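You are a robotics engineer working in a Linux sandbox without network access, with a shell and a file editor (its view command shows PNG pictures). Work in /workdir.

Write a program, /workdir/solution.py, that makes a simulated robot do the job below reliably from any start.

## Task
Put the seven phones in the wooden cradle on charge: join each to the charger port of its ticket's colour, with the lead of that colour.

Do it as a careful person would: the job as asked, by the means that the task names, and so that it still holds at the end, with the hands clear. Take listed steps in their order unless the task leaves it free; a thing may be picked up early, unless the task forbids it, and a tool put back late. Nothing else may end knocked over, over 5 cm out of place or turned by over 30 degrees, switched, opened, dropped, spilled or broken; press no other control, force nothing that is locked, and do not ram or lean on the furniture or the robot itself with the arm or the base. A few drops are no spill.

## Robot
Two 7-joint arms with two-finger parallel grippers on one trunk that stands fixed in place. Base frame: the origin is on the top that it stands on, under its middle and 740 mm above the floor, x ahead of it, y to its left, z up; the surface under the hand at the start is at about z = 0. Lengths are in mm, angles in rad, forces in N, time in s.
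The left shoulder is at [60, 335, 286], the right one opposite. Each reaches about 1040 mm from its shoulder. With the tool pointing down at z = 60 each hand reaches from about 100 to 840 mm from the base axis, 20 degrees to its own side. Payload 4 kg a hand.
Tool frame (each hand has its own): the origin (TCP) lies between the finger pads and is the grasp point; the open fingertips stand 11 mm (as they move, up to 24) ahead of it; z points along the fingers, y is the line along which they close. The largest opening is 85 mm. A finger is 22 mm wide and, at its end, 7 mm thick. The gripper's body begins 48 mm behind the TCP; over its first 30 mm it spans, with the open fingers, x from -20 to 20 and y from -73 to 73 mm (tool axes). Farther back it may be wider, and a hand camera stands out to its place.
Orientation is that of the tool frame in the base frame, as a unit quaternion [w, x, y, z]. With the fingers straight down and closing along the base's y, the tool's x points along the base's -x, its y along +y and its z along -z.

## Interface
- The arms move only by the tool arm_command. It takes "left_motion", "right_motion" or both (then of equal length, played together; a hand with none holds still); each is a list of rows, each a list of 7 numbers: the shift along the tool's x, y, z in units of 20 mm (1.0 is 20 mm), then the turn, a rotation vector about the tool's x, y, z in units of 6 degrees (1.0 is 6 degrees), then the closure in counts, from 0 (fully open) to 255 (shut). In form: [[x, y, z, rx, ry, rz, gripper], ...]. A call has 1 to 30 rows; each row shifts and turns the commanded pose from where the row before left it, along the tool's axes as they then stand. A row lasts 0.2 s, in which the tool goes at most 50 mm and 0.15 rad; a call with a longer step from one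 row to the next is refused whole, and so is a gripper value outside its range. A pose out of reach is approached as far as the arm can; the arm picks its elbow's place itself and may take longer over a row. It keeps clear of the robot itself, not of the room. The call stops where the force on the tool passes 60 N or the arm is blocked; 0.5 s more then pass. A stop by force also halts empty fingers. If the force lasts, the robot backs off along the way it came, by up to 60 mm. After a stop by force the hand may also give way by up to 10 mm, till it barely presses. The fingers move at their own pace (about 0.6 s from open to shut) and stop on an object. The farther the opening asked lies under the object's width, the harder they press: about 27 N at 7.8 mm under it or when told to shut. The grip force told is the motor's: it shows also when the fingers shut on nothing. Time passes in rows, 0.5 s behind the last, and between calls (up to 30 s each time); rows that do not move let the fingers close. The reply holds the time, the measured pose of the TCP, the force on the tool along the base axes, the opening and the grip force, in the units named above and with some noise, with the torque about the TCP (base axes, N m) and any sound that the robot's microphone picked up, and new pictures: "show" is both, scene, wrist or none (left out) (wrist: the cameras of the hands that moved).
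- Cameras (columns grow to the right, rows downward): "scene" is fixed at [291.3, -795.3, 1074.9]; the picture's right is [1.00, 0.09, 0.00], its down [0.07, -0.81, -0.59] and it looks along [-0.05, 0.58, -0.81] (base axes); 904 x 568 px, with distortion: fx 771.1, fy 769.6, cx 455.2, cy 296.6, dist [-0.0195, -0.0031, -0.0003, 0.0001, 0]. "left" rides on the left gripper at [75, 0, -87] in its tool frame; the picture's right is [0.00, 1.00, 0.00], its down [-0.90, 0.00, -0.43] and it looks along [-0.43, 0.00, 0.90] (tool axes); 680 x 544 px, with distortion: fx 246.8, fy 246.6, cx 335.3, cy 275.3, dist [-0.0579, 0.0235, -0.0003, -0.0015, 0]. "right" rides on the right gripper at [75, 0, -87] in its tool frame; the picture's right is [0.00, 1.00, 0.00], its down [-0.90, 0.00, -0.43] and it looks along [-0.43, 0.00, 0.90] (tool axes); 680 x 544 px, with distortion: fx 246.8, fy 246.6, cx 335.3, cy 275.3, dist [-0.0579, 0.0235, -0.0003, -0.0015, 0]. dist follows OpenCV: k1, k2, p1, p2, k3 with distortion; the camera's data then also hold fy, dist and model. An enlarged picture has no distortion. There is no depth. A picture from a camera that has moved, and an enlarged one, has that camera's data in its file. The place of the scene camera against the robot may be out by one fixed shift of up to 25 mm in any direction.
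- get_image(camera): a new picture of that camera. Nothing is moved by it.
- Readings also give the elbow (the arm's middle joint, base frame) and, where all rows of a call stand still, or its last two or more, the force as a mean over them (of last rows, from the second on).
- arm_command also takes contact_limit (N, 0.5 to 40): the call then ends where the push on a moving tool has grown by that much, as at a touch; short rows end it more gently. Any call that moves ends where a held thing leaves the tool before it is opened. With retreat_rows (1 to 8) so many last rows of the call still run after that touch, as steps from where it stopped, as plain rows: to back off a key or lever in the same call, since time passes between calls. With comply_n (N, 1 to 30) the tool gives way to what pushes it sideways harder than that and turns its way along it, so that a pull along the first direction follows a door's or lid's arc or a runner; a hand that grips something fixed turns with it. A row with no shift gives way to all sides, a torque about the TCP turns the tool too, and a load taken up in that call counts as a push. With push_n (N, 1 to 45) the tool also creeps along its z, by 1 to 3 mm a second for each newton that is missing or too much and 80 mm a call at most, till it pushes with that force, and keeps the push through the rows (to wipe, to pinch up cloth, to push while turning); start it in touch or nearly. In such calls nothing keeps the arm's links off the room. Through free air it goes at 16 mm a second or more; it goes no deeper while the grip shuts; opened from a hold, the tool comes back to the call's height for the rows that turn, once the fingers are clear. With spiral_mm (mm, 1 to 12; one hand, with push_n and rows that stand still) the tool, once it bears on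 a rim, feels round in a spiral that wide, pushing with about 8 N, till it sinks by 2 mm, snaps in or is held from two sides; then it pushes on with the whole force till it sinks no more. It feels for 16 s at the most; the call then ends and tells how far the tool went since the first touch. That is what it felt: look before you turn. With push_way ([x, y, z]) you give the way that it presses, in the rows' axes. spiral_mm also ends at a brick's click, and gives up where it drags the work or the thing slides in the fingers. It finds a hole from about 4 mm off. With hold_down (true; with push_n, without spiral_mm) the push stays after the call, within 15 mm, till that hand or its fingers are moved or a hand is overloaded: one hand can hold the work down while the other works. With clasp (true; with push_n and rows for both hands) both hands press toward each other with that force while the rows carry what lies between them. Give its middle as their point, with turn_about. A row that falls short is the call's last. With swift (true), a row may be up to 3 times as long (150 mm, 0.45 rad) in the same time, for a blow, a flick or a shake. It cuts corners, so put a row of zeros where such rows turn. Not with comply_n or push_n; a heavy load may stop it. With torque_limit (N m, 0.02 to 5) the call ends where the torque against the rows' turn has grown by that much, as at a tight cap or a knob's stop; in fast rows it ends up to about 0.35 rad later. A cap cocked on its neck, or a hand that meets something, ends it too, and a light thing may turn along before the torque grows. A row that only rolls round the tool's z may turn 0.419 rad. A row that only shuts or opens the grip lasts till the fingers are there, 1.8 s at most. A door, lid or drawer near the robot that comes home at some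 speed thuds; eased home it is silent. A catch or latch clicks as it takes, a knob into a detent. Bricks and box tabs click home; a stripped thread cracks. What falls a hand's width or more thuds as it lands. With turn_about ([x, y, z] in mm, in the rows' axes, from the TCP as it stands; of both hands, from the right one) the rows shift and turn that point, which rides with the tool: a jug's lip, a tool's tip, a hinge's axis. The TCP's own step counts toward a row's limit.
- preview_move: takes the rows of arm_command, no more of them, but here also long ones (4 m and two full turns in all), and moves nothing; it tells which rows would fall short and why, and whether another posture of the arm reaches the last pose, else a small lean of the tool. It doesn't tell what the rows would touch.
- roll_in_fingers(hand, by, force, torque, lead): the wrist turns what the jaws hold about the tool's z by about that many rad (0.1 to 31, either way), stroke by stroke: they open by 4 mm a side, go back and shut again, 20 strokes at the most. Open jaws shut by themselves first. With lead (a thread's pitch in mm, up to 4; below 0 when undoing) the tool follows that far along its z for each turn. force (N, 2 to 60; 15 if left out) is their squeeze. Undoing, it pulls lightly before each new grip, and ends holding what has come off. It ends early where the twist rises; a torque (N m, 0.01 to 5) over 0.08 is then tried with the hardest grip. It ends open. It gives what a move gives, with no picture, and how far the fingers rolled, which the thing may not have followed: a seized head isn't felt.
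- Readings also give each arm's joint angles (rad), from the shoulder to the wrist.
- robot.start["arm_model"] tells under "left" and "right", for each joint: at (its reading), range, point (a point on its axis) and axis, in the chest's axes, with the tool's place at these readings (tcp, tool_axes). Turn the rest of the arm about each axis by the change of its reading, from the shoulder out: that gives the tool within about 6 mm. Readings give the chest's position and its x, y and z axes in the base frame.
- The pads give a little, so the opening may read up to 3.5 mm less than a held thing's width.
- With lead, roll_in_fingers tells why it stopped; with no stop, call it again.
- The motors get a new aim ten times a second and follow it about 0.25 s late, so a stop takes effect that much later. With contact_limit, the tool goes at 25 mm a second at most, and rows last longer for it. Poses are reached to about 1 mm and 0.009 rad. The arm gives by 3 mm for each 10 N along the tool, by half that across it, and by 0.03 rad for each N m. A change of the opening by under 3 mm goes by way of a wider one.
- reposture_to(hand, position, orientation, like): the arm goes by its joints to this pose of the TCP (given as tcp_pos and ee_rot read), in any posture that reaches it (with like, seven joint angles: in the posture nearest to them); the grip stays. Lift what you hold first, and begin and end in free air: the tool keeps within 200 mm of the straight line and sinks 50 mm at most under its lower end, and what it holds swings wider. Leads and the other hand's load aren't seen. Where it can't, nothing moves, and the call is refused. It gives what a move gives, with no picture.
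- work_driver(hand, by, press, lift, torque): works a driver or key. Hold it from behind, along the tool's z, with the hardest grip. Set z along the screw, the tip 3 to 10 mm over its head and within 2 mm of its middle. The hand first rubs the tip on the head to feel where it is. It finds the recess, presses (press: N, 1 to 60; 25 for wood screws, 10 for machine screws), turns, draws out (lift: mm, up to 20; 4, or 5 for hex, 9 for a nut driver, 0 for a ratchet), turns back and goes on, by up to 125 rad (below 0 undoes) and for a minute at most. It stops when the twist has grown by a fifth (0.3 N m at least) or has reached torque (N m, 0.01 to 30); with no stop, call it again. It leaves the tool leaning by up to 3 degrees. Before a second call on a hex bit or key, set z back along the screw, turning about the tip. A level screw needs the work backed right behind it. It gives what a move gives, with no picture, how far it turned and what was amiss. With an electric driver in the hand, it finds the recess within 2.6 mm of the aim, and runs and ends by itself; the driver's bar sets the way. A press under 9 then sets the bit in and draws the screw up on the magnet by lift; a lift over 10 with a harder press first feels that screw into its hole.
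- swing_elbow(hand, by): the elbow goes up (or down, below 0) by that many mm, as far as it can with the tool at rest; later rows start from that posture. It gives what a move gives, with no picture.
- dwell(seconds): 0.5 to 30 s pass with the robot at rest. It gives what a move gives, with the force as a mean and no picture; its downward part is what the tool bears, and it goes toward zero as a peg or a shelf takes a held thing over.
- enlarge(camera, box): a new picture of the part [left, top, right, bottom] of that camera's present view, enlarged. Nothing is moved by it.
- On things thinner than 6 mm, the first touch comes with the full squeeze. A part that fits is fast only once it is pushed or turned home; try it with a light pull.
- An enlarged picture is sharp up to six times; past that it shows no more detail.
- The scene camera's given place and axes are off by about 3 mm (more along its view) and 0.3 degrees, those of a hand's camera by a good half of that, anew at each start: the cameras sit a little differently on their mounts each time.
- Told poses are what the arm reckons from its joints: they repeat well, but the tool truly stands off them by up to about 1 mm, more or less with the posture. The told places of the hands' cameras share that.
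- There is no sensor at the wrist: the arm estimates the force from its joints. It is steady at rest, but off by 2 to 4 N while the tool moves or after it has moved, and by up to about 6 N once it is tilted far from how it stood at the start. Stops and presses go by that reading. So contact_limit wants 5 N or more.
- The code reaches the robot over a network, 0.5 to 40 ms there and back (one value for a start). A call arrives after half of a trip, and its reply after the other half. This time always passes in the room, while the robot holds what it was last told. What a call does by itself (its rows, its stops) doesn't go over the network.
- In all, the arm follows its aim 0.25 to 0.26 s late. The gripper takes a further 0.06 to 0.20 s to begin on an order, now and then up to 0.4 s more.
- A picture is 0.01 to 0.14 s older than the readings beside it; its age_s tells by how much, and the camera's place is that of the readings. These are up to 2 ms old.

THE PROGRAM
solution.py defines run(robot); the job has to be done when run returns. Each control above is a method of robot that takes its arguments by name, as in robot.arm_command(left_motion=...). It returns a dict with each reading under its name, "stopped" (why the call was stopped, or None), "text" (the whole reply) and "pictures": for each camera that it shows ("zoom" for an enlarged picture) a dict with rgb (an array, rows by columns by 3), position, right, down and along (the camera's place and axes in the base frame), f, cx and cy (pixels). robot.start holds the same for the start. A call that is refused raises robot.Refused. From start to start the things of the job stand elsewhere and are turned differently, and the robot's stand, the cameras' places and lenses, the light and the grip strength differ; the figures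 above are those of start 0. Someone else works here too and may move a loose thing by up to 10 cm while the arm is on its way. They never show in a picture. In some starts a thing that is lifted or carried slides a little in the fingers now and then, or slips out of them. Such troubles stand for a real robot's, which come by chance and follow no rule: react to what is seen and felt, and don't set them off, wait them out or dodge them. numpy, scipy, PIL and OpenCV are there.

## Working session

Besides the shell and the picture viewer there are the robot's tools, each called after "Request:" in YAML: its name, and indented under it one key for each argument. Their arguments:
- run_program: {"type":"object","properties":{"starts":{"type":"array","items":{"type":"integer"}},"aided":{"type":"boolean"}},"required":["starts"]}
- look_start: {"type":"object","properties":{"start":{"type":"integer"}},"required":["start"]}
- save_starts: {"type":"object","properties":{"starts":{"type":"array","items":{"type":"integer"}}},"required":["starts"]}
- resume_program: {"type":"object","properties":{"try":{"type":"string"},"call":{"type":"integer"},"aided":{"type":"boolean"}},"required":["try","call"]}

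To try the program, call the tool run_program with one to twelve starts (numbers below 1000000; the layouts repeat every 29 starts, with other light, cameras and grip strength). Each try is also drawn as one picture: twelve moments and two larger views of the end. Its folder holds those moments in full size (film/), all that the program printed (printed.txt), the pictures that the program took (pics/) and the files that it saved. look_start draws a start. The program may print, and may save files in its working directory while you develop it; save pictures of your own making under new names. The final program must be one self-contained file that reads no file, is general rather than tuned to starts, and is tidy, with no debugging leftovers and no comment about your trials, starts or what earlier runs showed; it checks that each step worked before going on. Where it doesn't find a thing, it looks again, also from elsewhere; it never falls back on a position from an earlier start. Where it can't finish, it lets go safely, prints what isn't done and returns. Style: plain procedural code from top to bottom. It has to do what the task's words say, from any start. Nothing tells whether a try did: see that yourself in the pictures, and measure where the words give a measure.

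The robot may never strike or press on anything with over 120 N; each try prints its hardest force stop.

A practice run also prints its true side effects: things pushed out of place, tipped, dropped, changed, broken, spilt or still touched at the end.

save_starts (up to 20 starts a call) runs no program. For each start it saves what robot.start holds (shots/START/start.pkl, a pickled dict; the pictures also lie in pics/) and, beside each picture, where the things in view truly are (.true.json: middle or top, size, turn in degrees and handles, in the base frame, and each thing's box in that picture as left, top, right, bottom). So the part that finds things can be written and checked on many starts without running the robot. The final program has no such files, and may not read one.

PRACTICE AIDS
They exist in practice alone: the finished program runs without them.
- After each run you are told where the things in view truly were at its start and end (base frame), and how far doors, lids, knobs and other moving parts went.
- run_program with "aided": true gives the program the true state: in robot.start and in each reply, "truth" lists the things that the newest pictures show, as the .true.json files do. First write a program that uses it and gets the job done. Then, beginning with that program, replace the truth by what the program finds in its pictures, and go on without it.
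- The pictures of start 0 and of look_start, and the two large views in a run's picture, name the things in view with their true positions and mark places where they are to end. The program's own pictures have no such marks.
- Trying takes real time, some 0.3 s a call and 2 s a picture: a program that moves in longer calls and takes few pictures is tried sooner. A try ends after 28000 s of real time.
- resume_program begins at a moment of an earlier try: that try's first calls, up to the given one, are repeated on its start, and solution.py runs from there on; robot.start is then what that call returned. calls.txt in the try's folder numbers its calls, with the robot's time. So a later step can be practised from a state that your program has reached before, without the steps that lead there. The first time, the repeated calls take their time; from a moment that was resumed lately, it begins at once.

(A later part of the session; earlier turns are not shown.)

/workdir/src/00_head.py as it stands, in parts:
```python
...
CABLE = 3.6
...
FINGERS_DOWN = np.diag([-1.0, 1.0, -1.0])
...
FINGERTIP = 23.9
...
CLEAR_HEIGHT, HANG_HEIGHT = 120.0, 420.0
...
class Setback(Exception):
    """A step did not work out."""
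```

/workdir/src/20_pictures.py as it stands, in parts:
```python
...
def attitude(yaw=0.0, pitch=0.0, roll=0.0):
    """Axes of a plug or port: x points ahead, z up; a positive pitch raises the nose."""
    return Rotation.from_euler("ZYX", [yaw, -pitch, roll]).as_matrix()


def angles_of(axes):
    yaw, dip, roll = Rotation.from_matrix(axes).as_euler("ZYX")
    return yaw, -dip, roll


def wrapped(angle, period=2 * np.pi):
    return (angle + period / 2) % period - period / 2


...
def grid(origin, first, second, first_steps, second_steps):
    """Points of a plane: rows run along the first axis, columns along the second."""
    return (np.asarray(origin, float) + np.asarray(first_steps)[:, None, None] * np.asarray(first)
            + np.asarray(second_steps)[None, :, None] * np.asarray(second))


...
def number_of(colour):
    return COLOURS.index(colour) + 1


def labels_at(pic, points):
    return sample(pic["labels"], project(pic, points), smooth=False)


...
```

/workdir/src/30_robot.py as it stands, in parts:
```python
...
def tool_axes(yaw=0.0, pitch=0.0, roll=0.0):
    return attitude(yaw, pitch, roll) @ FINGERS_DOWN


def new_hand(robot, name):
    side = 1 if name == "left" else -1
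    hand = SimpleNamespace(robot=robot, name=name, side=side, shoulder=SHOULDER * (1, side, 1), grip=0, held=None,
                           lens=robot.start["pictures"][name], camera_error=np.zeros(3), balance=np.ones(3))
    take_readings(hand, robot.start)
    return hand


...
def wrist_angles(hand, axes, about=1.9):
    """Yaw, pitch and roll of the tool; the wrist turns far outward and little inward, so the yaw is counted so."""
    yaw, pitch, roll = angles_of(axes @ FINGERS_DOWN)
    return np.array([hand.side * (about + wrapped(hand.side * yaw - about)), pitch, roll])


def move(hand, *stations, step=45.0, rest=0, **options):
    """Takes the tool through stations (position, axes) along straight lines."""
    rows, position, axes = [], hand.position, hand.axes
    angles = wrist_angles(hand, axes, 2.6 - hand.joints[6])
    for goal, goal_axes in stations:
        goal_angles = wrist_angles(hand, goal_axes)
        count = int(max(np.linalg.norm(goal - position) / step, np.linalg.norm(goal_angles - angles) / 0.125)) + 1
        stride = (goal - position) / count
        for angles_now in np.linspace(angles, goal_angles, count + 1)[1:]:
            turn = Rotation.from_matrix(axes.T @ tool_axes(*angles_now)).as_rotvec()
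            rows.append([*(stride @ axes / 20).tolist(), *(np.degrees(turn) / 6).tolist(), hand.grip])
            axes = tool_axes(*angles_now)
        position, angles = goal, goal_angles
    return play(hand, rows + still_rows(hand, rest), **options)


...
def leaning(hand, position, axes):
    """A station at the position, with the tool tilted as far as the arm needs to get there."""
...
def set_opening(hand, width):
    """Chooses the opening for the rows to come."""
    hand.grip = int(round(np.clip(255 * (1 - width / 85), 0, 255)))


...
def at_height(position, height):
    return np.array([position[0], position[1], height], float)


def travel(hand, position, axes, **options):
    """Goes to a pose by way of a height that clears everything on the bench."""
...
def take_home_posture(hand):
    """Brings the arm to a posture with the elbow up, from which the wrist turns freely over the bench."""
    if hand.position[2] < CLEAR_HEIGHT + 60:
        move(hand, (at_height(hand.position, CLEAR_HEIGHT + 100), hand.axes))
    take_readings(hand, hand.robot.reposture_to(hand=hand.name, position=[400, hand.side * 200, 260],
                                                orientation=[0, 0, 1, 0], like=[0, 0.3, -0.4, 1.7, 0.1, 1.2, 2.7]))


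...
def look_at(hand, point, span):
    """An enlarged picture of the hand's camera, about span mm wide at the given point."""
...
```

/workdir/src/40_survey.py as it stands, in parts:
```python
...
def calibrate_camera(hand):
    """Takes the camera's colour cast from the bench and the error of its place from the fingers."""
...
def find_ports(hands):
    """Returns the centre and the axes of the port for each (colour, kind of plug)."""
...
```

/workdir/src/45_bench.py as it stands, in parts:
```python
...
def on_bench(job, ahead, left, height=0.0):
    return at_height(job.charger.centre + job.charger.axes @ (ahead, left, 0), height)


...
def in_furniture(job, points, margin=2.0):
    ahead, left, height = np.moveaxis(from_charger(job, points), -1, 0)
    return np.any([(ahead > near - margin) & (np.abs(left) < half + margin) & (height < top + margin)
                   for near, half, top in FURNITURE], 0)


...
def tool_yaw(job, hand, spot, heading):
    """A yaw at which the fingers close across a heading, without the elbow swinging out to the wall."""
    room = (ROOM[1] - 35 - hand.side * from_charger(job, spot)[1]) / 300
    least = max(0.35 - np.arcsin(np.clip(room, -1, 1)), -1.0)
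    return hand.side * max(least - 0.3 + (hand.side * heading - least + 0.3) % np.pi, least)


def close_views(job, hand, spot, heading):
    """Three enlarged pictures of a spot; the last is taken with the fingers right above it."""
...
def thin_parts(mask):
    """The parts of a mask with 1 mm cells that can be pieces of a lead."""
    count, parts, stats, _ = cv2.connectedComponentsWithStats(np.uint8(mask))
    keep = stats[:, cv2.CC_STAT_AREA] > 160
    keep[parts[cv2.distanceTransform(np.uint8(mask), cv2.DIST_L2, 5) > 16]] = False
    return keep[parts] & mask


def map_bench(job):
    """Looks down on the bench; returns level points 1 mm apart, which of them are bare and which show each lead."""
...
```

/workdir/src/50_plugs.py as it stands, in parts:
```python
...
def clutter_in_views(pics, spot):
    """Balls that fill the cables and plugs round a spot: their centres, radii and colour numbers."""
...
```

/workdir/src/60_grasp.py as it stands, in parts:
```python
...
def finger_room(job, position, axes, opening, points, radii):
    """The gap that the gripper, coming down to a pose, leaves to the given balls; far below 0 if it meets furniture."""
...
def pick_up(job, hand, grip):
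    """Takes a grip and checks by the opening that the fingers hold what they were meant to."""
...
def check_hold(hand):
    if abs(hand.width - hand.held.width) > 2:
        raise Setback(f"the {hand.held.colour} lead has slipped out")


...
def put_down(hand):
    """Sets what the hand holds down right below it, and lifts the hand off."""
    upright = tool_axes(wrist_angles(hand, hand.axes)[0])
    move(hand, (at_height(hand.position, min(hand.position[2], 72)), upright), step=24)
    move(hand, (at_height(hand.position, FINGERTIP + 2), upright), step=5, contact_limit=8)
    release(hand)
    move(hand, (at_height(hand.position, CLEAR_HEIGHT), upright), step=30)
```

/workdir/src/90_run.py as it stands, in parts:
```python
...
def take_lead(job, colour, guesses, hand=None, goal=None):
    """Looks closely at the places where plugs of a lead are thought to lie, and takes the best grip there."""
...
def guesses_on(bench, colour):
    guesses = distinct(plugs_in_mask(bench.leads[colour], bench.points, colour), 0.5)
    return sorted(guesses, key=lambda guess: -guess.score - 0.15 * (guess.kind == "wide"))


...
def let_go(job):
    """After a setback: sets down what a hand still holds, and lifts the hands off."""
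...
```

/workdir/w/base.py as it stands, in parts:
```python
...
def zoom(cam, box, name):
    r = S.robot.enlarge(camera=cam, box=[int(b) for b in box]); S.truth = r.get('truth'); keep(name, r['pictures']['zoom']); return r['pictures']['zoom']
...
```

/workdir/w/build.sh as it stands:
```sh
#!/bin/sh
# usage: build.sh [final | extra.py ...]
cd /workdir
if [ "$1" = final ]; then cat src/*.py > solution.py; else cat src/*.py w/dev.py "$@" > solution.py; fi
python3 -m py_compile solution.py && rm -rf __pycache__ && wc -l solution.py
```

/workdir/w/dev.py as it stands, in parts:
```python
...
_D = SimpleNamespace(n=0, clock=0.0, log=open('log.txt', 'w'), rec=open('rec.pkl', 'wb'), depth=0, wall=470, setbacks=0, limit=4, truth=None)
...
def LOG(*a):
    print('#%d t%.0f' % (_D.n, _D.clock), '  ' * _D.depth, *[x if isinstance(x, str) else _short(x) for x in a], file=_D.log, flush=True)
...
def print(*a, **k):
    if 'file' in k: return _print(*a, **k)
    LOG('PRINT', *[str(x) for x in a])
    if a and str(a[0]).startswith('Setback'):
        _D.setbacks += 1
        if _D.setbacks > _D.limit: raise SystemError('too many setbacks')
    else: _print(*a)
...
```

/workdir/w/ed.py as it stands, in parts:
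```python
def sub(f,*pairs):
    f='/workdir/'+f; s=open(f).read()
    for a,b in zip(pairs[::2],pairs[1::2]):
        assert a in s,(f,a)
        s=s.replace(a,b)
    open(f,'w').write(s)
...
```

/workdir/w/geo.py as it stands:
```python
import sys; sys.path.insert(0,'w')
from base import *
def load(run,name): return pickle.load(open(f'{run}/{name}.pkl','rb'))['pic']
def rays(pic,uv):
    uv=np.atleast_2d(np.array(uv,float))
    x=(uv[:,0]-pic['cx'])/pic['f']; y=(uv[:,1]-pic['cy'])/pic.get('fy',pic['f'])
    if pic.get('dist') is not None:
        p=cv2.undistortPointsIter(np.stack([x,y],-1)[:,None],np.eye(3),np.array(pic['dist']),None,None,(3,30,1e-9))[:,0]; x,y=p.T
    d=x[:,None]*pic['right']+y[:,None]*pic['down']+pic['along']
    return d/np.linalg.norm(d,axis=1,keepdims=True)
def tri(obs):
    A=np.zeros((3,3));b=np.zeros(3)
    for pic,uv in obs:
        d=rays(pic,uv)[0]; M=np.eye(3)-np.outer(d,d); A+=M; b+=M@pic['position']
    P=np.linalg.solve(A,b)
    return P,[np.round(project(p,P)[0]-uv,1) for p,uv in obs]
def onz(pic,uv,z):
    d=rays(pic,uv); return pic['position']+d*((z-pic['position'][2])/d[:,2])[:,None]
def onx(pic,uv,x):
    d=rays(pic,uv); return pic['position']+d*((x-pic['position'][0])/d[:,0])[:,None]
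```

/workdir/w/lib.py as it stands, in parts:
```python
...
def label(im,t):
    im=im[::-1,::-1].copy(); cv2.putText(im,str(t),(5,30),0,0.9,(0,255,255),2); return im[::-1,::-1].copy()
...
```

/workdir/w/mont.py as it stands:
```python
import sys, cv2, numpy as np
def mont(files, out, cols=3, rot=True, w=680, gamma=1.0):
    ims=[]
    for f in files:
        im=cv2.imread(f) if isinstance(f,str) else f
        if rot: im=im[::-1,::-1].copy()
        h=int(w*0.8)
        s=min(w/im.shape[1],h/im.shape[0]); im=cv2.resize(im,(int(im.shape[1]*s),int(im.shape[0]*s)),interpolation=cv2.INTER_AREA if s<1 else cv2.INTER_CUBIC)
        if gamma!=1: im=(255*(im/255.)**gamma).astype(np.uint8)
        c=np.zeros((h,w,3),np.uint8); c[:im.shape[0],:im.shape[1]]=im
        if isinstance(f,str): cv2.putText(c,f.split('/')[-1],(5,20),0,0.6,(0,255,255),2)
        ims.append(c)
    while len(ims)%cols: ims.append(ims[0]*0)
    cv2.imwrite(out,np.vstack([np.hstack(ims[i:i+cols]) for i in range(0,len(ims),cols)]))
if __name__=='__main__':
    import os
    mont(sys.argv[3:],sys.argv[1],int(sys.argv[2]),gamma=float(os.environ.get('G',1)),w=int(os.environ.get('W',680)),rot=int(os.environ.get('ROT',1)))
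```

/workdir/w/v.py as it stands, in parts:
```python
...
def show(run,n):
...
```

View /workdir/runs/016_start4/film.png

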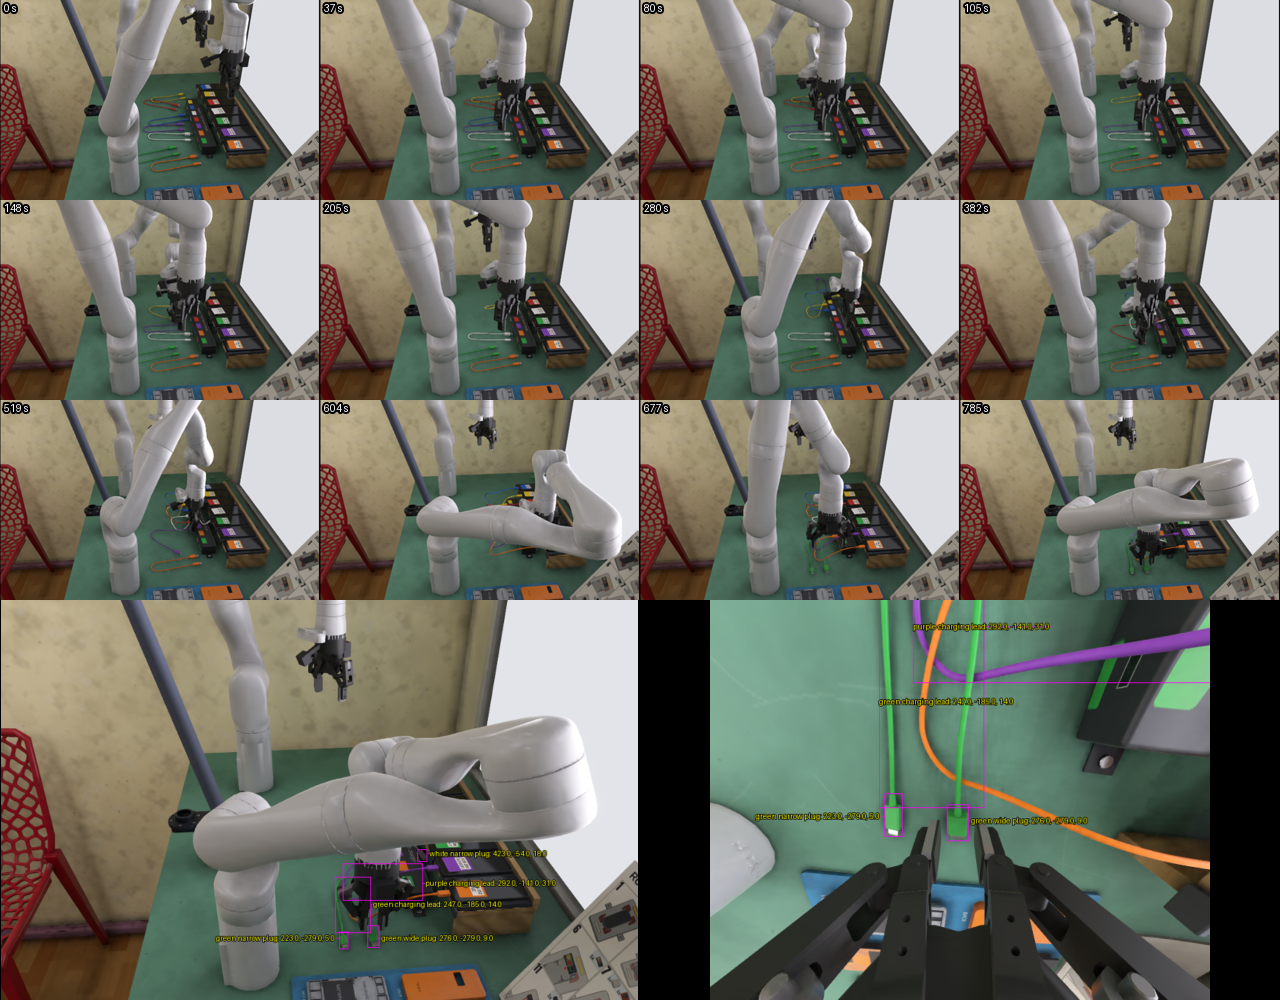

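View /workdir/start0/pics/000_scene.png

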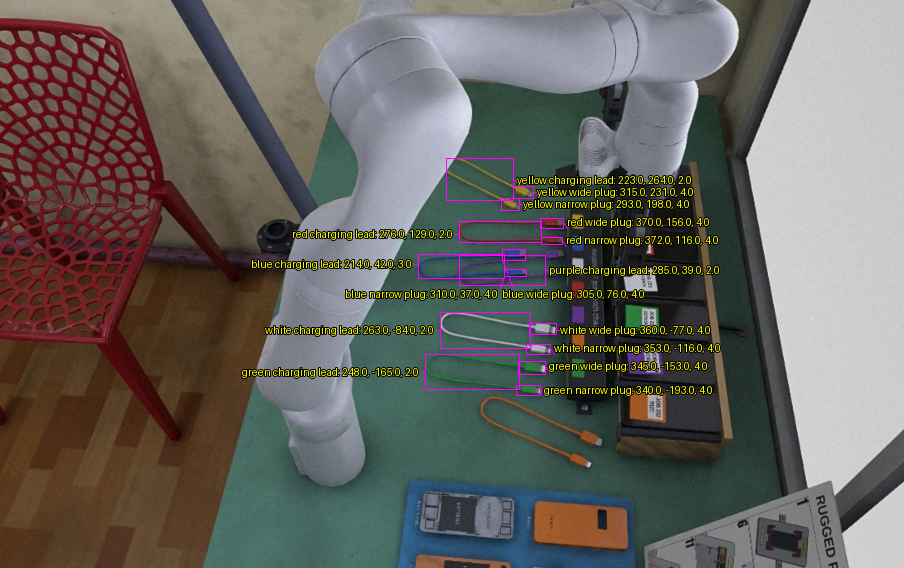

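```bash
cd /workdir; cat w/ed.py; cp -r src src_016; python - <<'E'
import sys; sys.path.insert(0,'w')
from ed import *
sub('src/30_robot.py','''def move(hand, *stations, step=45.0, rest=0, **options):
    """Takes the tool through stations (position, axes) along straight lines."""''','''def move(hand, *stations, step=45.0, rest=0, gentle=False, **options):
    """Takes the tool through stations (position, axes) along straight lines; a gentle move sets nothing swinging."""''')
sub('src/30_robot.py','''        stride = (goal - position) / count
        for angles_now in np.linspace(angles, goal_angles, count + 1)[1:]:
            turn = Rotation.from_matrix(axes.T @ tool_axes(*angles_now)).as_rotvec()
            rows.append([*(stride @ axes / 20).tolist(), *(np.degrees(turn) / 6).tolist(), hand.grip])
            axes = tool_axes(*angles_now)
''','''        shares = np.convolve(np.ones(count), [1, 2, 3, 4, 4, 3, 2, 1] if gentle else [20]) / (20 * count)
        for share, done in zip(shares, np.cumsum(shares)):
            next_axes = tool_axes(*(angles + done * (goal_angles - angles)))
            turn = Rotation.from_matrix(axes.T @ next_axes).as_rotvec()
            rows.append([*(share * (goal - position) @ axes / 20).tolist(), *(np.degrees(turn) / 6).tolist(), hand.grip])
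            axes = next_axes
''')
E
cat > w/e18.py <<'E'

def pinches_on(job, hand, colour, clutter):
    own = clutter.numbers == number_of(colour)
    grips = []
    for middle in clutter.points[own & (clutter.radii > 1.1)][::3]:
        distances = np.linalg.norm(clutter.points - middle, axis=1)
        stretch = clutter.points[own & (distances < 12)]
        if len(stretch) < 10 or clutter.radii[own & (distances < 16)].max() > 2.9:
            continue
        centre = stretch.mean(0)
        _, spread, directions = np.linalg.svd((stretch - centre)[:, :2] / len(stretch) ** 0.5, full_matrices=False)
        if spread[0] < 5.5 or spread[1] > 1.6:
            continue
        heading = np.arctan2(directions[0, 1], directions[0, 0])
        yaw = tool_yaw(job, hand, centre, heading)
        if abs(wrapped(yaw - heading, np.pi)) > 0.1:
            continue
        position = at_height(centre, FINGERTIP + max(centre[2] - 5, 0.3))
        others = ~own | (distances > 17)
        room = finger_room(job, position, attitude(yaw), CABLE + 8, clutter.points[others], clutter.radii[others])
        held = SimpleNamespace(colour=colour, kind="cable", ready=False, width=CABLE - 0.7, centre=np.zeros(3), axes=FINGERS_DOWN)
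        grips.append(SimpleNamespace(position=position, axes=tool_axes(yaw), opening=CABLE + 8, held=held, room=room, score=room))
    return grips

def glide(hand, position, axes, step=40):
    move(hand, leaning(hand, position, axes), step=step, gentle=True)

def hang_lay(hand, spot, heading, aside):
    axes, (ahead, left, _) = attitude(heading) @ hand.held.axes.T, attitude(heading).T
    upright = tool_axes(wrist_angles(hand, hand.axes)[0])
    glide(hand, at_height(hand.position, 225), upright)
    glide(hand, at_height(hand.position, 295), upright, 10)
    glide(hand, at_height(hand.position, 410), upright)
    over = spot + 30 * ahead - aside * left
    glide(hand, at_height(over, 410), axes)
    glide(hand, at_height(over, 280), axes)
    glide(hand, at_height(over, 235), axes, 4)
    glide(hand, at_height(spot, CLEAR_HEIGHT), axes, 20)
    check_hold(hand)

def view_lead(job, hand, colour, spot, heading):
    set_opening(hand, 85)
    mid = spot - 60 * attitude(heading)[:, 0]
    travel(hand, *leaning(hand, at_height(mid + attitude(heading) @ (20, 0, 0), 280), tool_axes(heading)), rest=1)
    pic = look_at(hand, at_height(mid, 0), 400)
    points = grid(at_height(spot, 3), X, Y, np.arange(-250, 251.), np.arange(-300, 301.))
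    b = SimpleNamespace(points=points, leads={colour: thin_parts((labels_at(pic, points) == number_of(colour)) & ~in_furniture(job, points))})
    gs = guesses_on(b, colour)
    LOG('LANDED', colour, *['%s %s yaw %.0f s%.2f' % (g.kind, ((g.centre - spot) @ attitude(heading))[:2].round(0), np.degrees(wrapped(angles_of(g.axes)[0] - heading)), g.score) for g in gs[:2]])
    return b

def _run(robot):
    job = SimpleNamespace(hands=[new_hand(robot, name) for name in ("left", "right")], seated=set(), missed=[], failures=[])
    for hand in job.hands: take_home_posture(hand)
    L = job.hands[0]
    for hand in job.hands: calibrate_camera(hand)
    job.ports = find_ports(job.hands)
    wide = [port for (_, kind), port in job.ports.items() if kind == "wide"]
    job.charger = SimpleNamespace(centre=np.mean([port.centre for port in wide], 0), axes=wide[0].axes)
    _D.limit = 6
    b = map_bench(job); colour = 'yellow'
    spots = [(on_bench(job, 150, 480), np.pi / 2), (on_bench(job, -60, 345), 0.0)]
    for k, mode in enumerate(['w', 'w', 'w', 'w', 0, 50, 50, 90, 0, 130]):
        spot, heading = spots[k % 2]
        LOG('MODE', mode, k)
        try:
            gs = guesses_on(b, colour)
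            if mode == 'w':
                take_lead(job, colour, gs, hand=L)
                LOG('held', L.held)
                hang_lay(L, spot, heading, 20)
                put_down(L)
            else:
                pts = b.points[b.leads[colour]]
                apex = pts[np.argmax(np.min([np.linalg.norm(pts - g.centre, axis=1) for g in gs[:2]], 0))]
                mean = np.mean([g.centre for g in gs[:2]], 0)
                h = np.arctan2(*(mean - apex)[1::-1])
                local = (pts - apex) @ attitude(h)
                want = apex if mode == 0 else pts[(np.abs(local[:, 0] - mode) < 3) & (local[:, 1] > np.mean(local[np.abs(local[:, 0] - mode) < 3, 1]))].mean(0)
                pics = close_views(job, L, want, h + (np.pi / 2 if mode == 0 else 0))
                grips = pinches_on(job, L, colour, clutter_in_views(pics, want))
                LOG('pinches', len(grips))
                if not grips: raise Setback('no pinch')
                g = max(grips, key=lambda g: g.room - 0.1 * np.linalg.norm((g.position - want)[:2]))
                g.held.axes = g.axes.T @ attitude(h)
                rel = (at_height(g.position, 0) - at_height(gs[0].centre, 0)) @ attitude(h)
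                LOG('pinch', g, 'rel', rel)
                pick_up(job, L, g); LOG('width', L.width)
                axes, ahead = attitude(heading) @ g.held.axes.T, attitude(heading)[:, 0]
                goal = spot + attitude(heading) @ rel
                glide(L, at_height(L.position, 140), g.axes, 20); glide(L, at_height(L.position, 330), g.axes, 15)
                over = goal + (70 if mode < 100 else 20) * ahead
                glide(L, at_height(over, 330), axes); look_at(L, at_height(L.position, 200), 500)
                robot.enlarge(camera='scene', box=[300, 0, 800, 320])
                glide(L, at_height(over, 230), axes); glide(L, at_height(over, 150), axes, 6)
                glide(L, at_height(goal, 50), axes, 15); LOG('width', L.width)
                put_down(L)
        except Setback as s:
            print('Setback', s); let_go(job)
        b = view_lead(job, L, colour, spot, heading)
E
w/build.sh w/e18.py
```

```text
def sub(f,*pairs):
    f='/workdir/'+f; s=open(f).read()
    for a,b in zip(pairs[::2],pairs[1::2]):
        assert a in s,(f,a)
        s=s.replace(a,b)
    open(f,'w').write(s)
def between(f,a,b,new):
    f='/workdir/'+f; s=open(f).read(); i=s.index(a); j=s.index(b,i+1) if b else len(s)
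    open(f,'w').write(s[:i]+new+s[j:])
1273 solution.py
```

Request:
run_program:
  starts: [1,3,4,5]

```text
start 1: the program crashed; ended at 237 s after 132 calls; force stops 0; side effects: none; picture: runs/018_start1/film.png
truly, at the start (base frame, mm): blue charging lead middle [231.0, 171.0, 2.0]; blue wide plug middle [328.0, 174.0, 4.0], turned -100.0 degrees; blue narrow plug middle [323.0, 151.0, 4.0], turned -89.0 degrees; yellow charging lead middle [241.0, 295.0, 2.0]; yellow wide plug middle [328.0, 339.0, 4.0], turned -74.0 degrees; yellow narrow plug middle [337.0, 301.0, 4.0], turned -74.0 degrees; red charging lead middle [179.0, 224.0, 2.0]; red wide plug middle [271.0, 257.0, 4.0], turned -81.0 degrees; red narrow plug middle [276.0, 217.0, 4.0], turned -83.0 degrees; white charging lead middle [266.0, -14.0, 2.0]; white wide plug middle [357.0, 23.0, 4.0], turned -80.0 degrees; white narrow plug middle [363.0, -17.0, 4.0], turned -80.0 degrees; green charging lead middle [213.0, -78.0, 2.0]; green wide plug middle [308.0, -58.0, 4.0], turned -90.0 degrees; green narrow plug middle [307.0, -98.0, 4.0], turned -90.0 degrees; purple charging lead middle [281.0, 110.0, 2.0]
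truly, at the end (base frame, mm): blue charging lead middle [231.0, 171.0, 2.0]; blue wide plug middle [328.0, 174.0, 4.0], turned -100.0 degrees; blue narrow plug middle [323.0, 151.0, 4.0], turned -89.0 degrees; yellow charging lead middle [238.0, 412.0, 2.0]; yellow wide plug middle [342.0, 426.0, 4.0], turned -96.0 degrees; yellow narrow plug middle [315.0, 347.0, 4.0], turned -114.0 degrees; red charging lead middle [179.0, 224.0, 2.0]; red wide plug middle [271.0, 257.0, 4.0], turned -81.0 degrees; red narrow plug middle [276.0, 217.0, 4.0], turned -83.0 degrees; white charging lead middle [266.0, -14.0, 2.0]; white wide plug middle [357.0, 23.0, 4.0], turned -80.0 degrees; white narrow plug middle [363.0, -17.0, 4.0], turned -80.0 degrees; green charging lead middle [213.0, -78.0, 2.0]; green wide plug middle [308.0, -58.0, 4.0], turned -90.0 degrees; green narrow plug middle [307.0, -98.0, 4.0], turned -90.0 degrees; purple charging lead middle [281.0, 110.0, 2.0]
Traceback (most recent call last):
  File "solution.py", line 1171, in run
    try: _run(_Robot(robot))
         ~~~~^^^^^^^^^^^^^^^
  File "solution.py", line 1248, in _run
    apex = pts[np.argmax(np.min([np.linalg.norm(pts - g.centre, axis=1) for g in gs[:2]], 0))]
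                         ~~~~~~^^^^^^^^^^^^^^^^^^^^^^^^^^^^^^^^^^^^^^^^^^^^^^^^^^^^^^^^^^^^^
ValueError: zero-size array to reduction operation minimum which has no identity

start 3: the program crashed; ended at 239 s after 132 calls; force stops 0; side effects: none; picture: runs/018_start3/film.png
truly, at the start (base frame, mm): blue charging lead middle [217.0, 124.0, 2.0]; blue wide plug middle [315.0, 125.0, 4.0], turned -101.0 degrees; blue narrow plug middle [306.0, 86.0, 4.0], turned -101.0 degrees; yellow charging lead middle [255.0, 251.0, 2.0]; yellow wide plug middle [348.0, 281.0, 4.0], turned -84.0 degrees; yellow narrow plug middle [351.0, 241.0, 4.0], turned -84.0 degrees; red charging lead middle [234.0, 190.0, 2.0]; red wide plug middle [331.0, 201.0, 4.0], turned -95.0 degrees; red narrow plug middle [326.0, 161.0, 4.0], turned -95.0 degrees; white charging lead middle [255.0, -62.0, 2.0]; white wide plug middle [346.0, -27.0, 4.0], turned -81.0 degrees; white narrow plug middle [351.0, -67.0, 4.0], turned -81.0 degrees; green charging lead middle [250.0, -120.0, 2.0]; green wide plug middle [347.0, -102.0, 4.0], turned -90.0 degrees; green narrow plug middle [343.0, -142.0, 4.0], turned -92.0 degrees; purple charging lead middle [250.0, 30.0, 2.0]
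truly, at the end (base frame, mm): blue charging lead middle [217.0, 124.0, 2.0]; blue wide plug middle [315.0, 125.0, 4.0], turned -101.0 degrees; blue narrow plug middle [306.0, 86.0, 4.0], turned -101.0 degrees; yellow charging lead middle [240.0, 361.0, 2.0]; yellow wide plug middle [344.0, 376.0, 4.0], turned -96.0 degrees; yellow narrow plug middle [318.0, 295.0, 4.0], turned -114.0 degrees; red charging lead middle [234.0, 190.0, 2.0]; red wide plug middle [331.0, 201.0, 4.0], turned -95.0 degrees; red narrow plug middle [326.0, 161.0, 4.0], turned -95.0 degrees; white charging lead middle [255.0, -62.0, 2.0]; white wide plug middle [346.0, -27.0, 4.0], turned -81.0 degrees; white narrow plug middle [351.0, -67.0, 4.0], turned -81.0 degrees; green charging lead middle [250.0, -120.0, 2.0]; green wide plug middle [347.0, -102.0, 4.0], turned -90.0 degrees; green narrow plug middle [343.0, -142.0, 4.0], turned -92.0 degrees; purple charging lead middle [250.0, 30.0, 2.0]
e(ret / rcount)
solution.py:1252: RuntimeWarning: Mean of empty slice.
  want = apex if mode == 0 else pts[(np.abs(local[:, 0] - mode) < 3) & (local[:, 1] > np.mean(local[np.abs(local[:, 0] - mode) < 3, 1]))].mean(0)
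  ret = um.true_divide(
  r = _umath_linalg.det(a, signature=signature)
Traceback (most recent call last):
  File "solution.py", line 1171, in run
    try: _run(_Robot(robot))
         ~~~~^^^^^^^^^^^^^^^
  File "solution.py", line 1253, in _run
    pics = close_views(job, L, want, h + (np.pi / 2 if mode == 0 else 0))
  File "solution.py", line 568, in close_views
    travel(hand, *leaning(hand, at_height(place, CLEAR_HEIGHT + max(spot[2] - 20, 0)), axes @ FINGERS_DOWN), rest=1)
    ~~~~~~^^^^^^^^^^^^^^^^^^^^^^^^^^^^^^^^^^^^^^^^^^^^^^^^^^^^^^^^^^^^^^^^^^^^^^^^^^^^^^^^^^^^^^^^^^^^^^^^^^^^^^^^^^
  File "solution.py", line 337, in travel
    return move(hand, *stations, **options)
  File "solution.py", line 286, in move
    goal_angles = wrist_angles(hand, goal_axes)
  File "solution.py", line 277, in wrist_angles
    yaw, pitch, roll = angles_of(axes @ FINGERS_DOWN)
                       ~~~~~~~~~^^^^^^^^^^^^^^^^^^^^^
  File "solution.py", line 53, in angles_of
    yaw, dip, roll = Rotation.from_matrix(axes).as_euler("ZYX")
                     ~~~~~~~~~~~~~~~~~~~~^^^^^^
  File "scipy/spatial/transform/_rotation.pyx", line 1159, in scipy.spatial.transform._rotation.Rotation.from_matrix
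numpy.linalg.LinAlgError: SVD did not converge

start 4: the program crashed; ended at 119 s after 70 calls; force stops 0; side effects: none; picture: runs/018_start4/film.png
truly, at the start (base frame, mm): blue charging lead middle [226.0, 36.0, 2.0]; blue wide plug middle [316.0, 73.0, 4.0], turned -79.0 degrees; blue narrow plug middle [323.0, 33.0, 4.0], turned -79.0 degrees; yellow charging lead middle [251.0, 237.0, 3.0]; yellow wide plug middle [342.0, 273.0, 4.0], turned -80.0 degrees; yellow narrow plug middle [346.0, 233.0, 4.0], turned -79.0 degrees; red charging lead middle [206.0, 192.0, 3.0]; red wide plug middle [299.0, 168.0, 5.0], turned -117.0 degrees; red narrow plug middle [282.0, 131.0, 4.0], turned -116.0 degrees; white charging lead middle [219.0, -79.0, 2.0]; white wide plug middle [317.0, -74.0, 4.0], turned -98.0 degrees; white narrow plug middle [310.0, -113.0, 4.0], turned -98.0 degrees; green charging lead middle [151.0, -197.0, 2.0]; green wide plug middle [239.0, -155.0, 4.0], turned -77.0 degrees; green narrow plug middle [247.0, -195.0, 4.0], turned -77.0 degrees; purple charging lead middle [200.0, -20.0, 2.0]
truly, at the end (base frame, mm): blue charging lead middle [226.0, 36.0, 2.0]; blue wide plug middle [316.0, 73.0, 4.0], turned -79.0 degrees; blue narrow plug middle [323.0, 33.0, 4.0], turned -79.0 degrees; yellow charging lead middle [186.0, 311.0, 3.0]; yellow wide plug middle [292.0, 325.0, 5.0], turned -98.0 degrees; yellow narrow plug middle [260.0, 243.0, 7.0], turned -114.0 degrees; red charging lead middle [253.0, 231.0, 2.0]; red wide plug middle [324.0, 162.0, 4.0], turned -145.0 degrees; red narrow plug middle [286.0, 142.0, 4.0], turned -147.0 degrees; white charging lead middle [219.0, -79.0, 2.0]; white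 wide plug middle [317.0, -74.0, 4.0], turned -98.0 degrees; white narrow plug middle [310.0, -113.0, 4.0], turned -98.0 degrees; green charging lead middle [151.0, -197.0, 2.0]; green wide plug middle [239.0, -155.0, 4.0], turned -77.0 degrees; green narrow plug middle [247.0, -195.0, 4.0], turned -77.0 degrees; purple charging lead middle [200.0, -20.0, 2.0]
Traceback (most recent call last):
  File "solution.py", line 1171, in run
    try: _run(_Robot(robot))
         ~~~~^^^^^^^^^^^^^^^
  File "solution.py", line 1273, in _run
    b = view_lead(job, L, colour, spot, heading)
  File "solution.py", line 1217, in view_lead
    travel(hand, *leaning(hand, at_height(mid + attitude(heading) @ (20, 0, 0), 280), tool_axes(heading)), rest=1)
    ~~~~~~^^^^^^^^^^^^^^^^^^^^^^^^^^^^^^^^^^^^^^^^^^^^^^^^^^^^^^^^^^^^^^^^^^^^^^^^^^^^^^^^^^^^^^^^^^^^^^^^^^^^^^^^
  File "solution.py", line 337, in travel
    return move(hand, *stations, **options)
  File "solution.py", line 295, in move
    return play(hand, rows + still_rows(hand, rest), **options)
  File "solution.py", line 265, in play
    raise Setback(reply["stopped"])
<run_path>.Setback: stopped in row 3 (left hand): the arm was blocked; the commanded pose is now the measured one

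start 5: the program crashed; ended at 224 s after 128 calls; force stops 0; side effects: none; picture: runs/018_start5/film.png
truly, at the start (base frame, mm): blue charging lead middle [221.0, 10.0, 2.0]; blue wide plug middle [317.0, 27.0, 4.0], turned -91.0 degrees; blue narrow plug middle [315.0, -13.0, 4.0], turned -91.0 degrees; yellow charging lead middle [168.0, 109.0, 3.0]; yellow wide plug middle [241.0, 175.0, 4.0], turned -58.0 degrees; yellow narrow plug middle [259.0, 141.0, 4.0], turned -59.0 degrees; red charging lead middle [163.0, 54.0, 2.0]; red wide plug middle [251.0, 94.0, 4.0], turned -75.0 degrees; red narrow plug middle [260.0, 57.0, 4.0], turned -77.0 degrees; white charging lead middle [197.0, -148.0, 2.0]; white wide plug middle [292.0, -124.0, 4.0], turned -88.0 degrees; white narrow plug middle [292.0, -164.0, 4.0], turned -88.0 degrees; green charging lead middle [172.0, -235.0, 2.0]; green wide plug middle [265.0, -205.0, 4.0], turned -84.0 degrees; green narrow plug middle [268.0, -245.0, 4.0], turned -84.0 degrees; purple charging lead middle [193.0, -76.0, 2.0]
truly, at the end (base frame, mm): blue charging lead middle [221.0, 10.0, 2.0]; blue wide plug middle [317.0, 27.0, 4.0], turned -91.0 degrees; blue narrow plug middle [315.0, -13.0, 4.0], turned -91.0 degrees; yellow charging lead middle [188.0, 262.0, 2.0]; yellow wide plug middle [293.0, 276.0, 4.0], turned -96.0 degrees; yellow narrow plug middle [265.0, 197.0, 4.0], turned -114.0 degrees; red charging lead middle [163.0, 54.0, 2.0]; red wide plug middle [251.0, 94.0, 4.0], turned -75.0 degrees; red narrow plug middle [260.0, 57.0, 4.0], turned -77.0 degrees; white charging lead middle [197.0, -148.0, 2.0]; white wide plug middle [292.0, -124.0, 4.0], turned -88.0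 degrees; white narrow plug middle [292.0, -164.0, 4.0], turned -88.0 degrees; green charging lead middle [172.0, -235.0, 2.0]; green wide plug middle [265.0, -205.0, 4.0], turned -84.0 degrees; green narrow plug middle [268.0, -245.0, 4.0], turned -84.0 degrees; purple charging lead middle [193.0, -76.0, 2.0]
e(ret / rcount)
solution.py:1252: RuntimeWarning: Mean of empty slice.
  want = apex if mode == 0 else pts[(np.abs(local[:, 0] - mode) < 3) & (local[:, 1] > np.mean(local[np.abs(local[:, 0] - mode) < 3, 1]))].mean(0)
  ret = um.true_divide(
  r = _umath_linalg.det(a, signature=signature)
Traceback (most recent call last):
  File "solution.py", line 1171, in run
    try: _run(_Robot(robot))
         ~~~~^^^^^^^^^^^^^^^
  File "solution.py", line 1253, in _run
    pics = close_views(job, L, want, h + (np.pi / 2 if mode == 0 else 0))
  File "solution.py", line 568, in close_views
    travel(hand, *leaning(hand, at_height(place, CLEAR_HEIGHT + max(spot[2] - 20, 0)), axes @ FINGERS_DOWN), rest=1)
    ~~~~~~^^^^^^^^^^^^^^^^^^^^^^^^^^^^^^^^^^^^^^^^^^^^^^^^^^^^^^^^^^^^^^^^^^^^^^^^^^^^^^^^^^^^^^^^^^^^^^^^^^^^^^^^^^
  File "solution.py", line 337, in travel
    return move(hand, *stations, **options)
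  File "solution.py", line 286, in move
    goal_angles = wrist_angles(hand, goal_axes)
  File "solution.py", line 277, in wrist_angles
    yaw, pitch, roll = angles_of(axes @ FINGERS_DOWN)
                       ~~~~~~~~~^^^^^^^^^^^^^^^^^^^^^
  File "solution.py", line 53, in angles_of
    yaw, dip, roll = Rotation.from_matrix(axes).as_euler("ZYX")
                     ~~~~~~~~~~~~~~~~~~~~^^^^^^
  File "scipy/spatial/transform/_rotation.pyx", line 1159, in scipy.spatial.transform._rotation.Rotation.from_matrix
numpy.linalg.LinAlgError: SVD did not converge
```

```bash
cd /workdir; for s in 1 3 4 5; do echo == $s; grep -E "MODE|LANDED|pinch|width |PRINT|blocked" runs/018_start$s/log.txt | cut -c1-200 | sed -E 's/ +/ /g'; done
```

```text
== 1
#25 t32 MODE w 0
#48 t77 LANDED yellow wide [3. 2.] yaw -6 s1.00 narrow [-21. -73.] yaw -24 s1.00
#48 t77 MODE w 1
#71 t120 LANDED yellow wide [3. 1.] yaw -6 s1.00 narrow [-24. -79.] yaw -24 s1.00
#71 t120 MODE w 2
#97 t176 LANDED yellow wide [4. 1.] yaw -6 s1.00 narrow [-20. -73.] yaw -24 s1.00
#97 t176 MODE w 3
#121 t225 LANDED yellow wide [1. 0.] yaw -6 s1.00 narrow [-25. -79.] yaw -24 s1.00
#121 t225 MODE 0 4
#127 t231 pinches 46
#127 t231 pinch <position=[174.83 436. 24.2 ] ypr[-65.7 -0. 0. ] opening=11.60 held=<yellow cable ready=False width=2.90 [0. 0. 0.] ypr[-83.3 -0. 0. ]> room=2.50 score=2.50> rel [-162.86 
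#130 t234 PRINT Setback the grip on the yellow lead missed
#132 t237 LANDED yellow
#132 t237 MODE 50 5
== 3
#25 t33 MODE w 0
#48 t78 LANDED yellow wide [2. 2.] yaw -6 s1.00 narrow [-19. -74.] yaw -24 s1.00
#48 t78 MODE w 1
#71 t122 LANDED yellow wide [1. 2.] yaw -6 s1.00 narrow [-25. -77.] yaw -24 s1.00
#71 t122 MODE w 2
#97 t177 LANDED yellow wide [ 6. -1.] yaw -6 s1.00 narrow [-17. -75.] yaw -24 s1.00
#97 t177 MODE w 3
#121 t227 LANDED yellow wide [2. 1.] yaw -6 s1.00 narrow [-23. -80.] yaw -24 s1.00
#121 t227 MODE 0 4
#127 t233 pinches 49
#127 t233 pinch <position=[176.57 384.54 24.2 ] ypr[-61.6 -0. 0. ] opening=11.60 held=<yellow cable ready=False width=2.90 [0. 0. 0.] ypr[-79.6 -0. 0. ]> room=2.50 score=2.50> rel [-160.68 
#130 t237 PRINT Setback the grip on the yellow lead missed
#132 t239 LANDED yellow wide [ 63. -165.] yaw -12 s0.82 wide [ -54. -166.] yaw -174 s0.76
#132 t239 MODE 50 5
== 4
#25 t31 MODE w 0
#48 t76 LANDED yellow wide [5. 3.] yaw -6 s1.00 narrow [-17. -73.] yaw -18 s1.00
#48 t76 MODE w 1
#70 t119 move left [277.4 323.5 175.9] F [-0.5 -0.1 0.2] w 84.80 the left upper arm leant on something, up to 20 N | stopped in row 3 (left hand): the arm was blocked
== 5
#25 t37 MODE w 0
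#48 t81 LANDED yellow wide [3. 1.] yaw -6 s1.00 narrow [-22. -73.] yaw -24 s1.00
#48 t81 MODE w 1
#71 t124 LANDED yellow wide [3. 0.] yaw -6 s1.00 narrow [-21. -79.] yaw -24 s1.00
#71 t124 MODE w 2
#94 t168 LANDED yellow wide [2. 0.] yaw -6 s1.00 narrow [-22. -73.] yaw -24 s1.00
#94 t168 MODE w 3
#117 t213 LANDED yellow wide [3. 1.] yaw -6 s1.00 narrow [-23. -80.] yaw -24 s1.00
#117 t213 MODE 0 4
#123 t218 pinches 63
#123 t218 pinch <position=[143.38 290. 103.4 ] ypr[ 4.1 -0. 0. ] opening=11.60 held=<yellow cable ready=False width=2.90 [0. 0. 0.] ypr[-13.5 -0. 0. ]> room=2.50 score=2.50> rel [-146.53 -31
#126 t222 PRINT Setback the grip on the yellow lead missed
#128 t224 LANDED yellow wide [ -68. -170.] yaw 168 s0.79 narrow [ 45. -166.] yaw 0 s0.89
#128 t224 MODE 50 5
```

```bash
cd /workdir; python w/lg.py 018_start1 121 132;  grep -n "" runs/018_start1/calls.txt | sed -n 122,133p | cut -c1-150; cat > w/t.py <<'E'
from v import *
L=[show('018_start1',n) for n in (121,123,125,127,132)]+[show('018_start5',n) for n in (119,121,123)]
mont(L,'/workdir/w/m.png',4,w=450,gamma=0.85)
E
cd w; python t.py
```

```text
#121 guesses_on = (<yellow wide [342.2 425.1 3.] ypr[-6. -0. 0.] s1.00>, <yellow narrow [316.2 346.1 3.] ypr[-24. -0. 0.] s1.00>)
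#121 LANDED yellow wide [1. 0.] yaw -6 s1.0 narrow [-25. -79.] yaw -24 s1.00
#121 MODE 0 4
#121 guesses_on = (<yellow wide [342.2 425.1 3.] ypr[-6. -0. 0.] s1.00>, <yellow narrow [316.2 346.1 3.] ypr[-24. -0. 0.] s1.00>)
#127 pinches 46
#127 pinch <[174.8 436. 24.2] ypr[-65.7 -0. 0.] o11.6 held=<yellow cable rFalse w2.9 [0. 0. 0.] ypr[-83.3 -0. 0.]> room=2.5 s2.50> rel [-162.8 -40.3 0.]
#129 move left [197.4 452.9 117.6] F [0. 0.2 -0.4] w 11.60
#130 PRINT Setback the grip on the yellow lead missed
#132 guesses_on = ()
#132 LANDED yellow
#132 MODE 50 5
#132 guesses_on = ()
#132 END real 218.0 cpu 10.31
122:122 228.0 s arm_command
123:123 228.0 s enlarge
124:124 229.5 s arm_command
125:125 229.5 s enlarge
126:126 230.8 s arm_command
127:127 230.8 s enlarge
128:128 232.3 s arm_command
129:129 233.3 s arm_command
130:130 234.4 s arm_command
131:131 236.9 s arm_command
132:132 236.9 s enlarge
```

View /workdir/w/m.png

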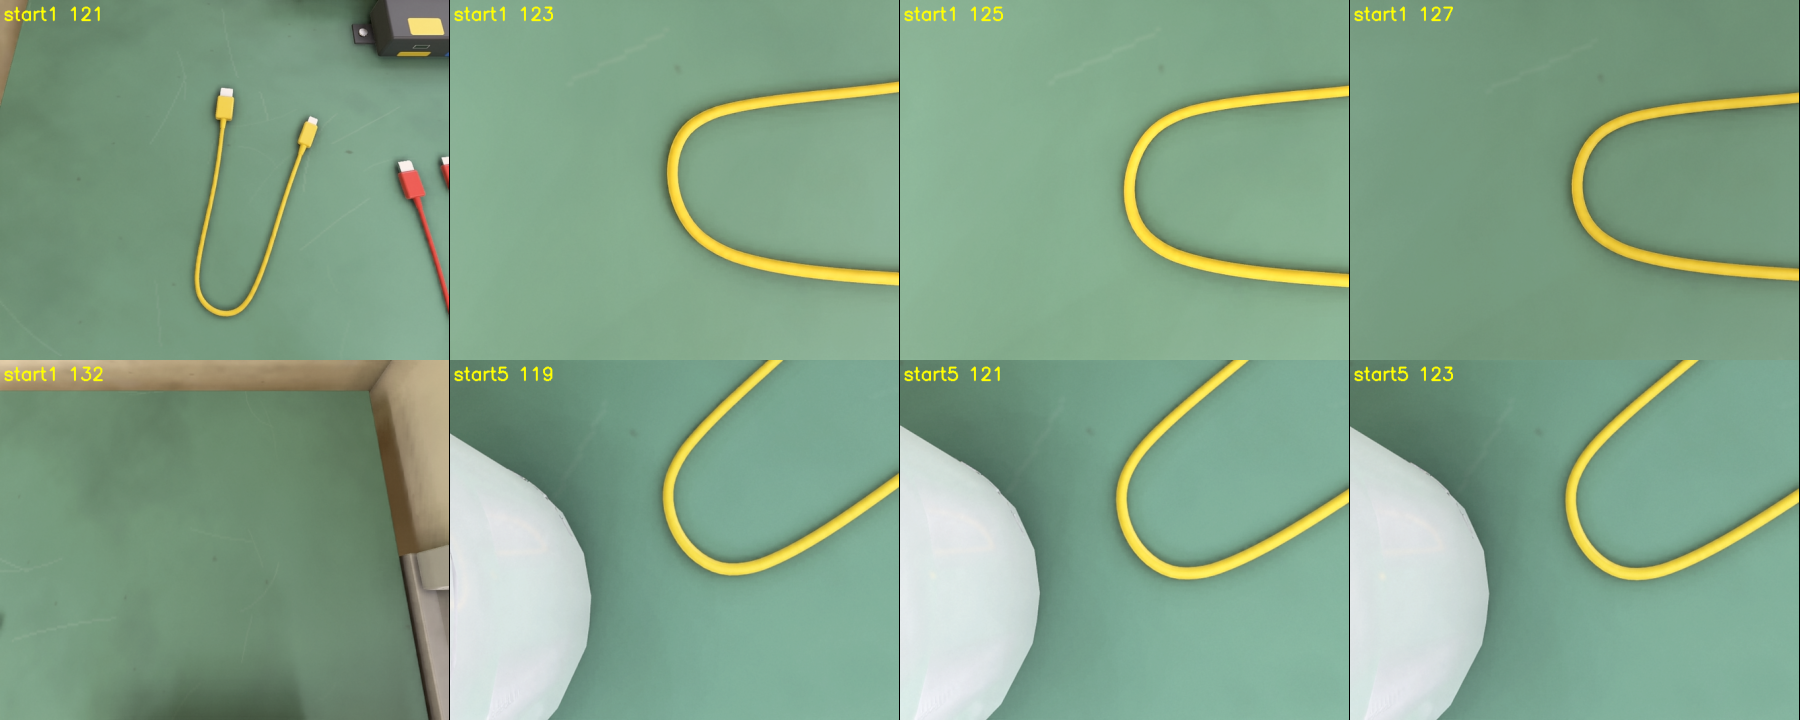

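```bash
cd /workdir; grep -E "exp|move|held" runs/017_start4/log.txt | cut -c1-170; cat > w/t.py <<'E'
from lib import *
fs=sorted(glob.glob('/workdir/runs/017_start4/pics/*zoom.png'),key=lambda f:int(os.path.basename(f).split('_')[0]))[-10:]
fs=[f for i,f in enumerate(fs) if i!=4]
mont([label(cv2.imread(f)[::-1,::-1].copy(),i) for i,f in enumerate(fs)],'/workdir/w/m.png',3,w=600,gamma=0.7)
E
cd w; python t.py
```

```text
#248 t367  exp above
#250 t369  exp 80
#252 t370  exp down
#254 t371  exp before
#255 t371  look_at_held <red wide ready=True width=16.00 [-2.64 -0.44 20.7 ] ypr[ 0. -0.  0.] score=0.59> pic255
#257 t375  move left [336.  -20.1  46.3] F [-12.   -0.5  -0.2] w 16.00 heard: snap
#258 t375  exp in
#262 t378  exp up80
#264 t380  exp up120
#266 t382  exp open
#268 t383  exp view
```

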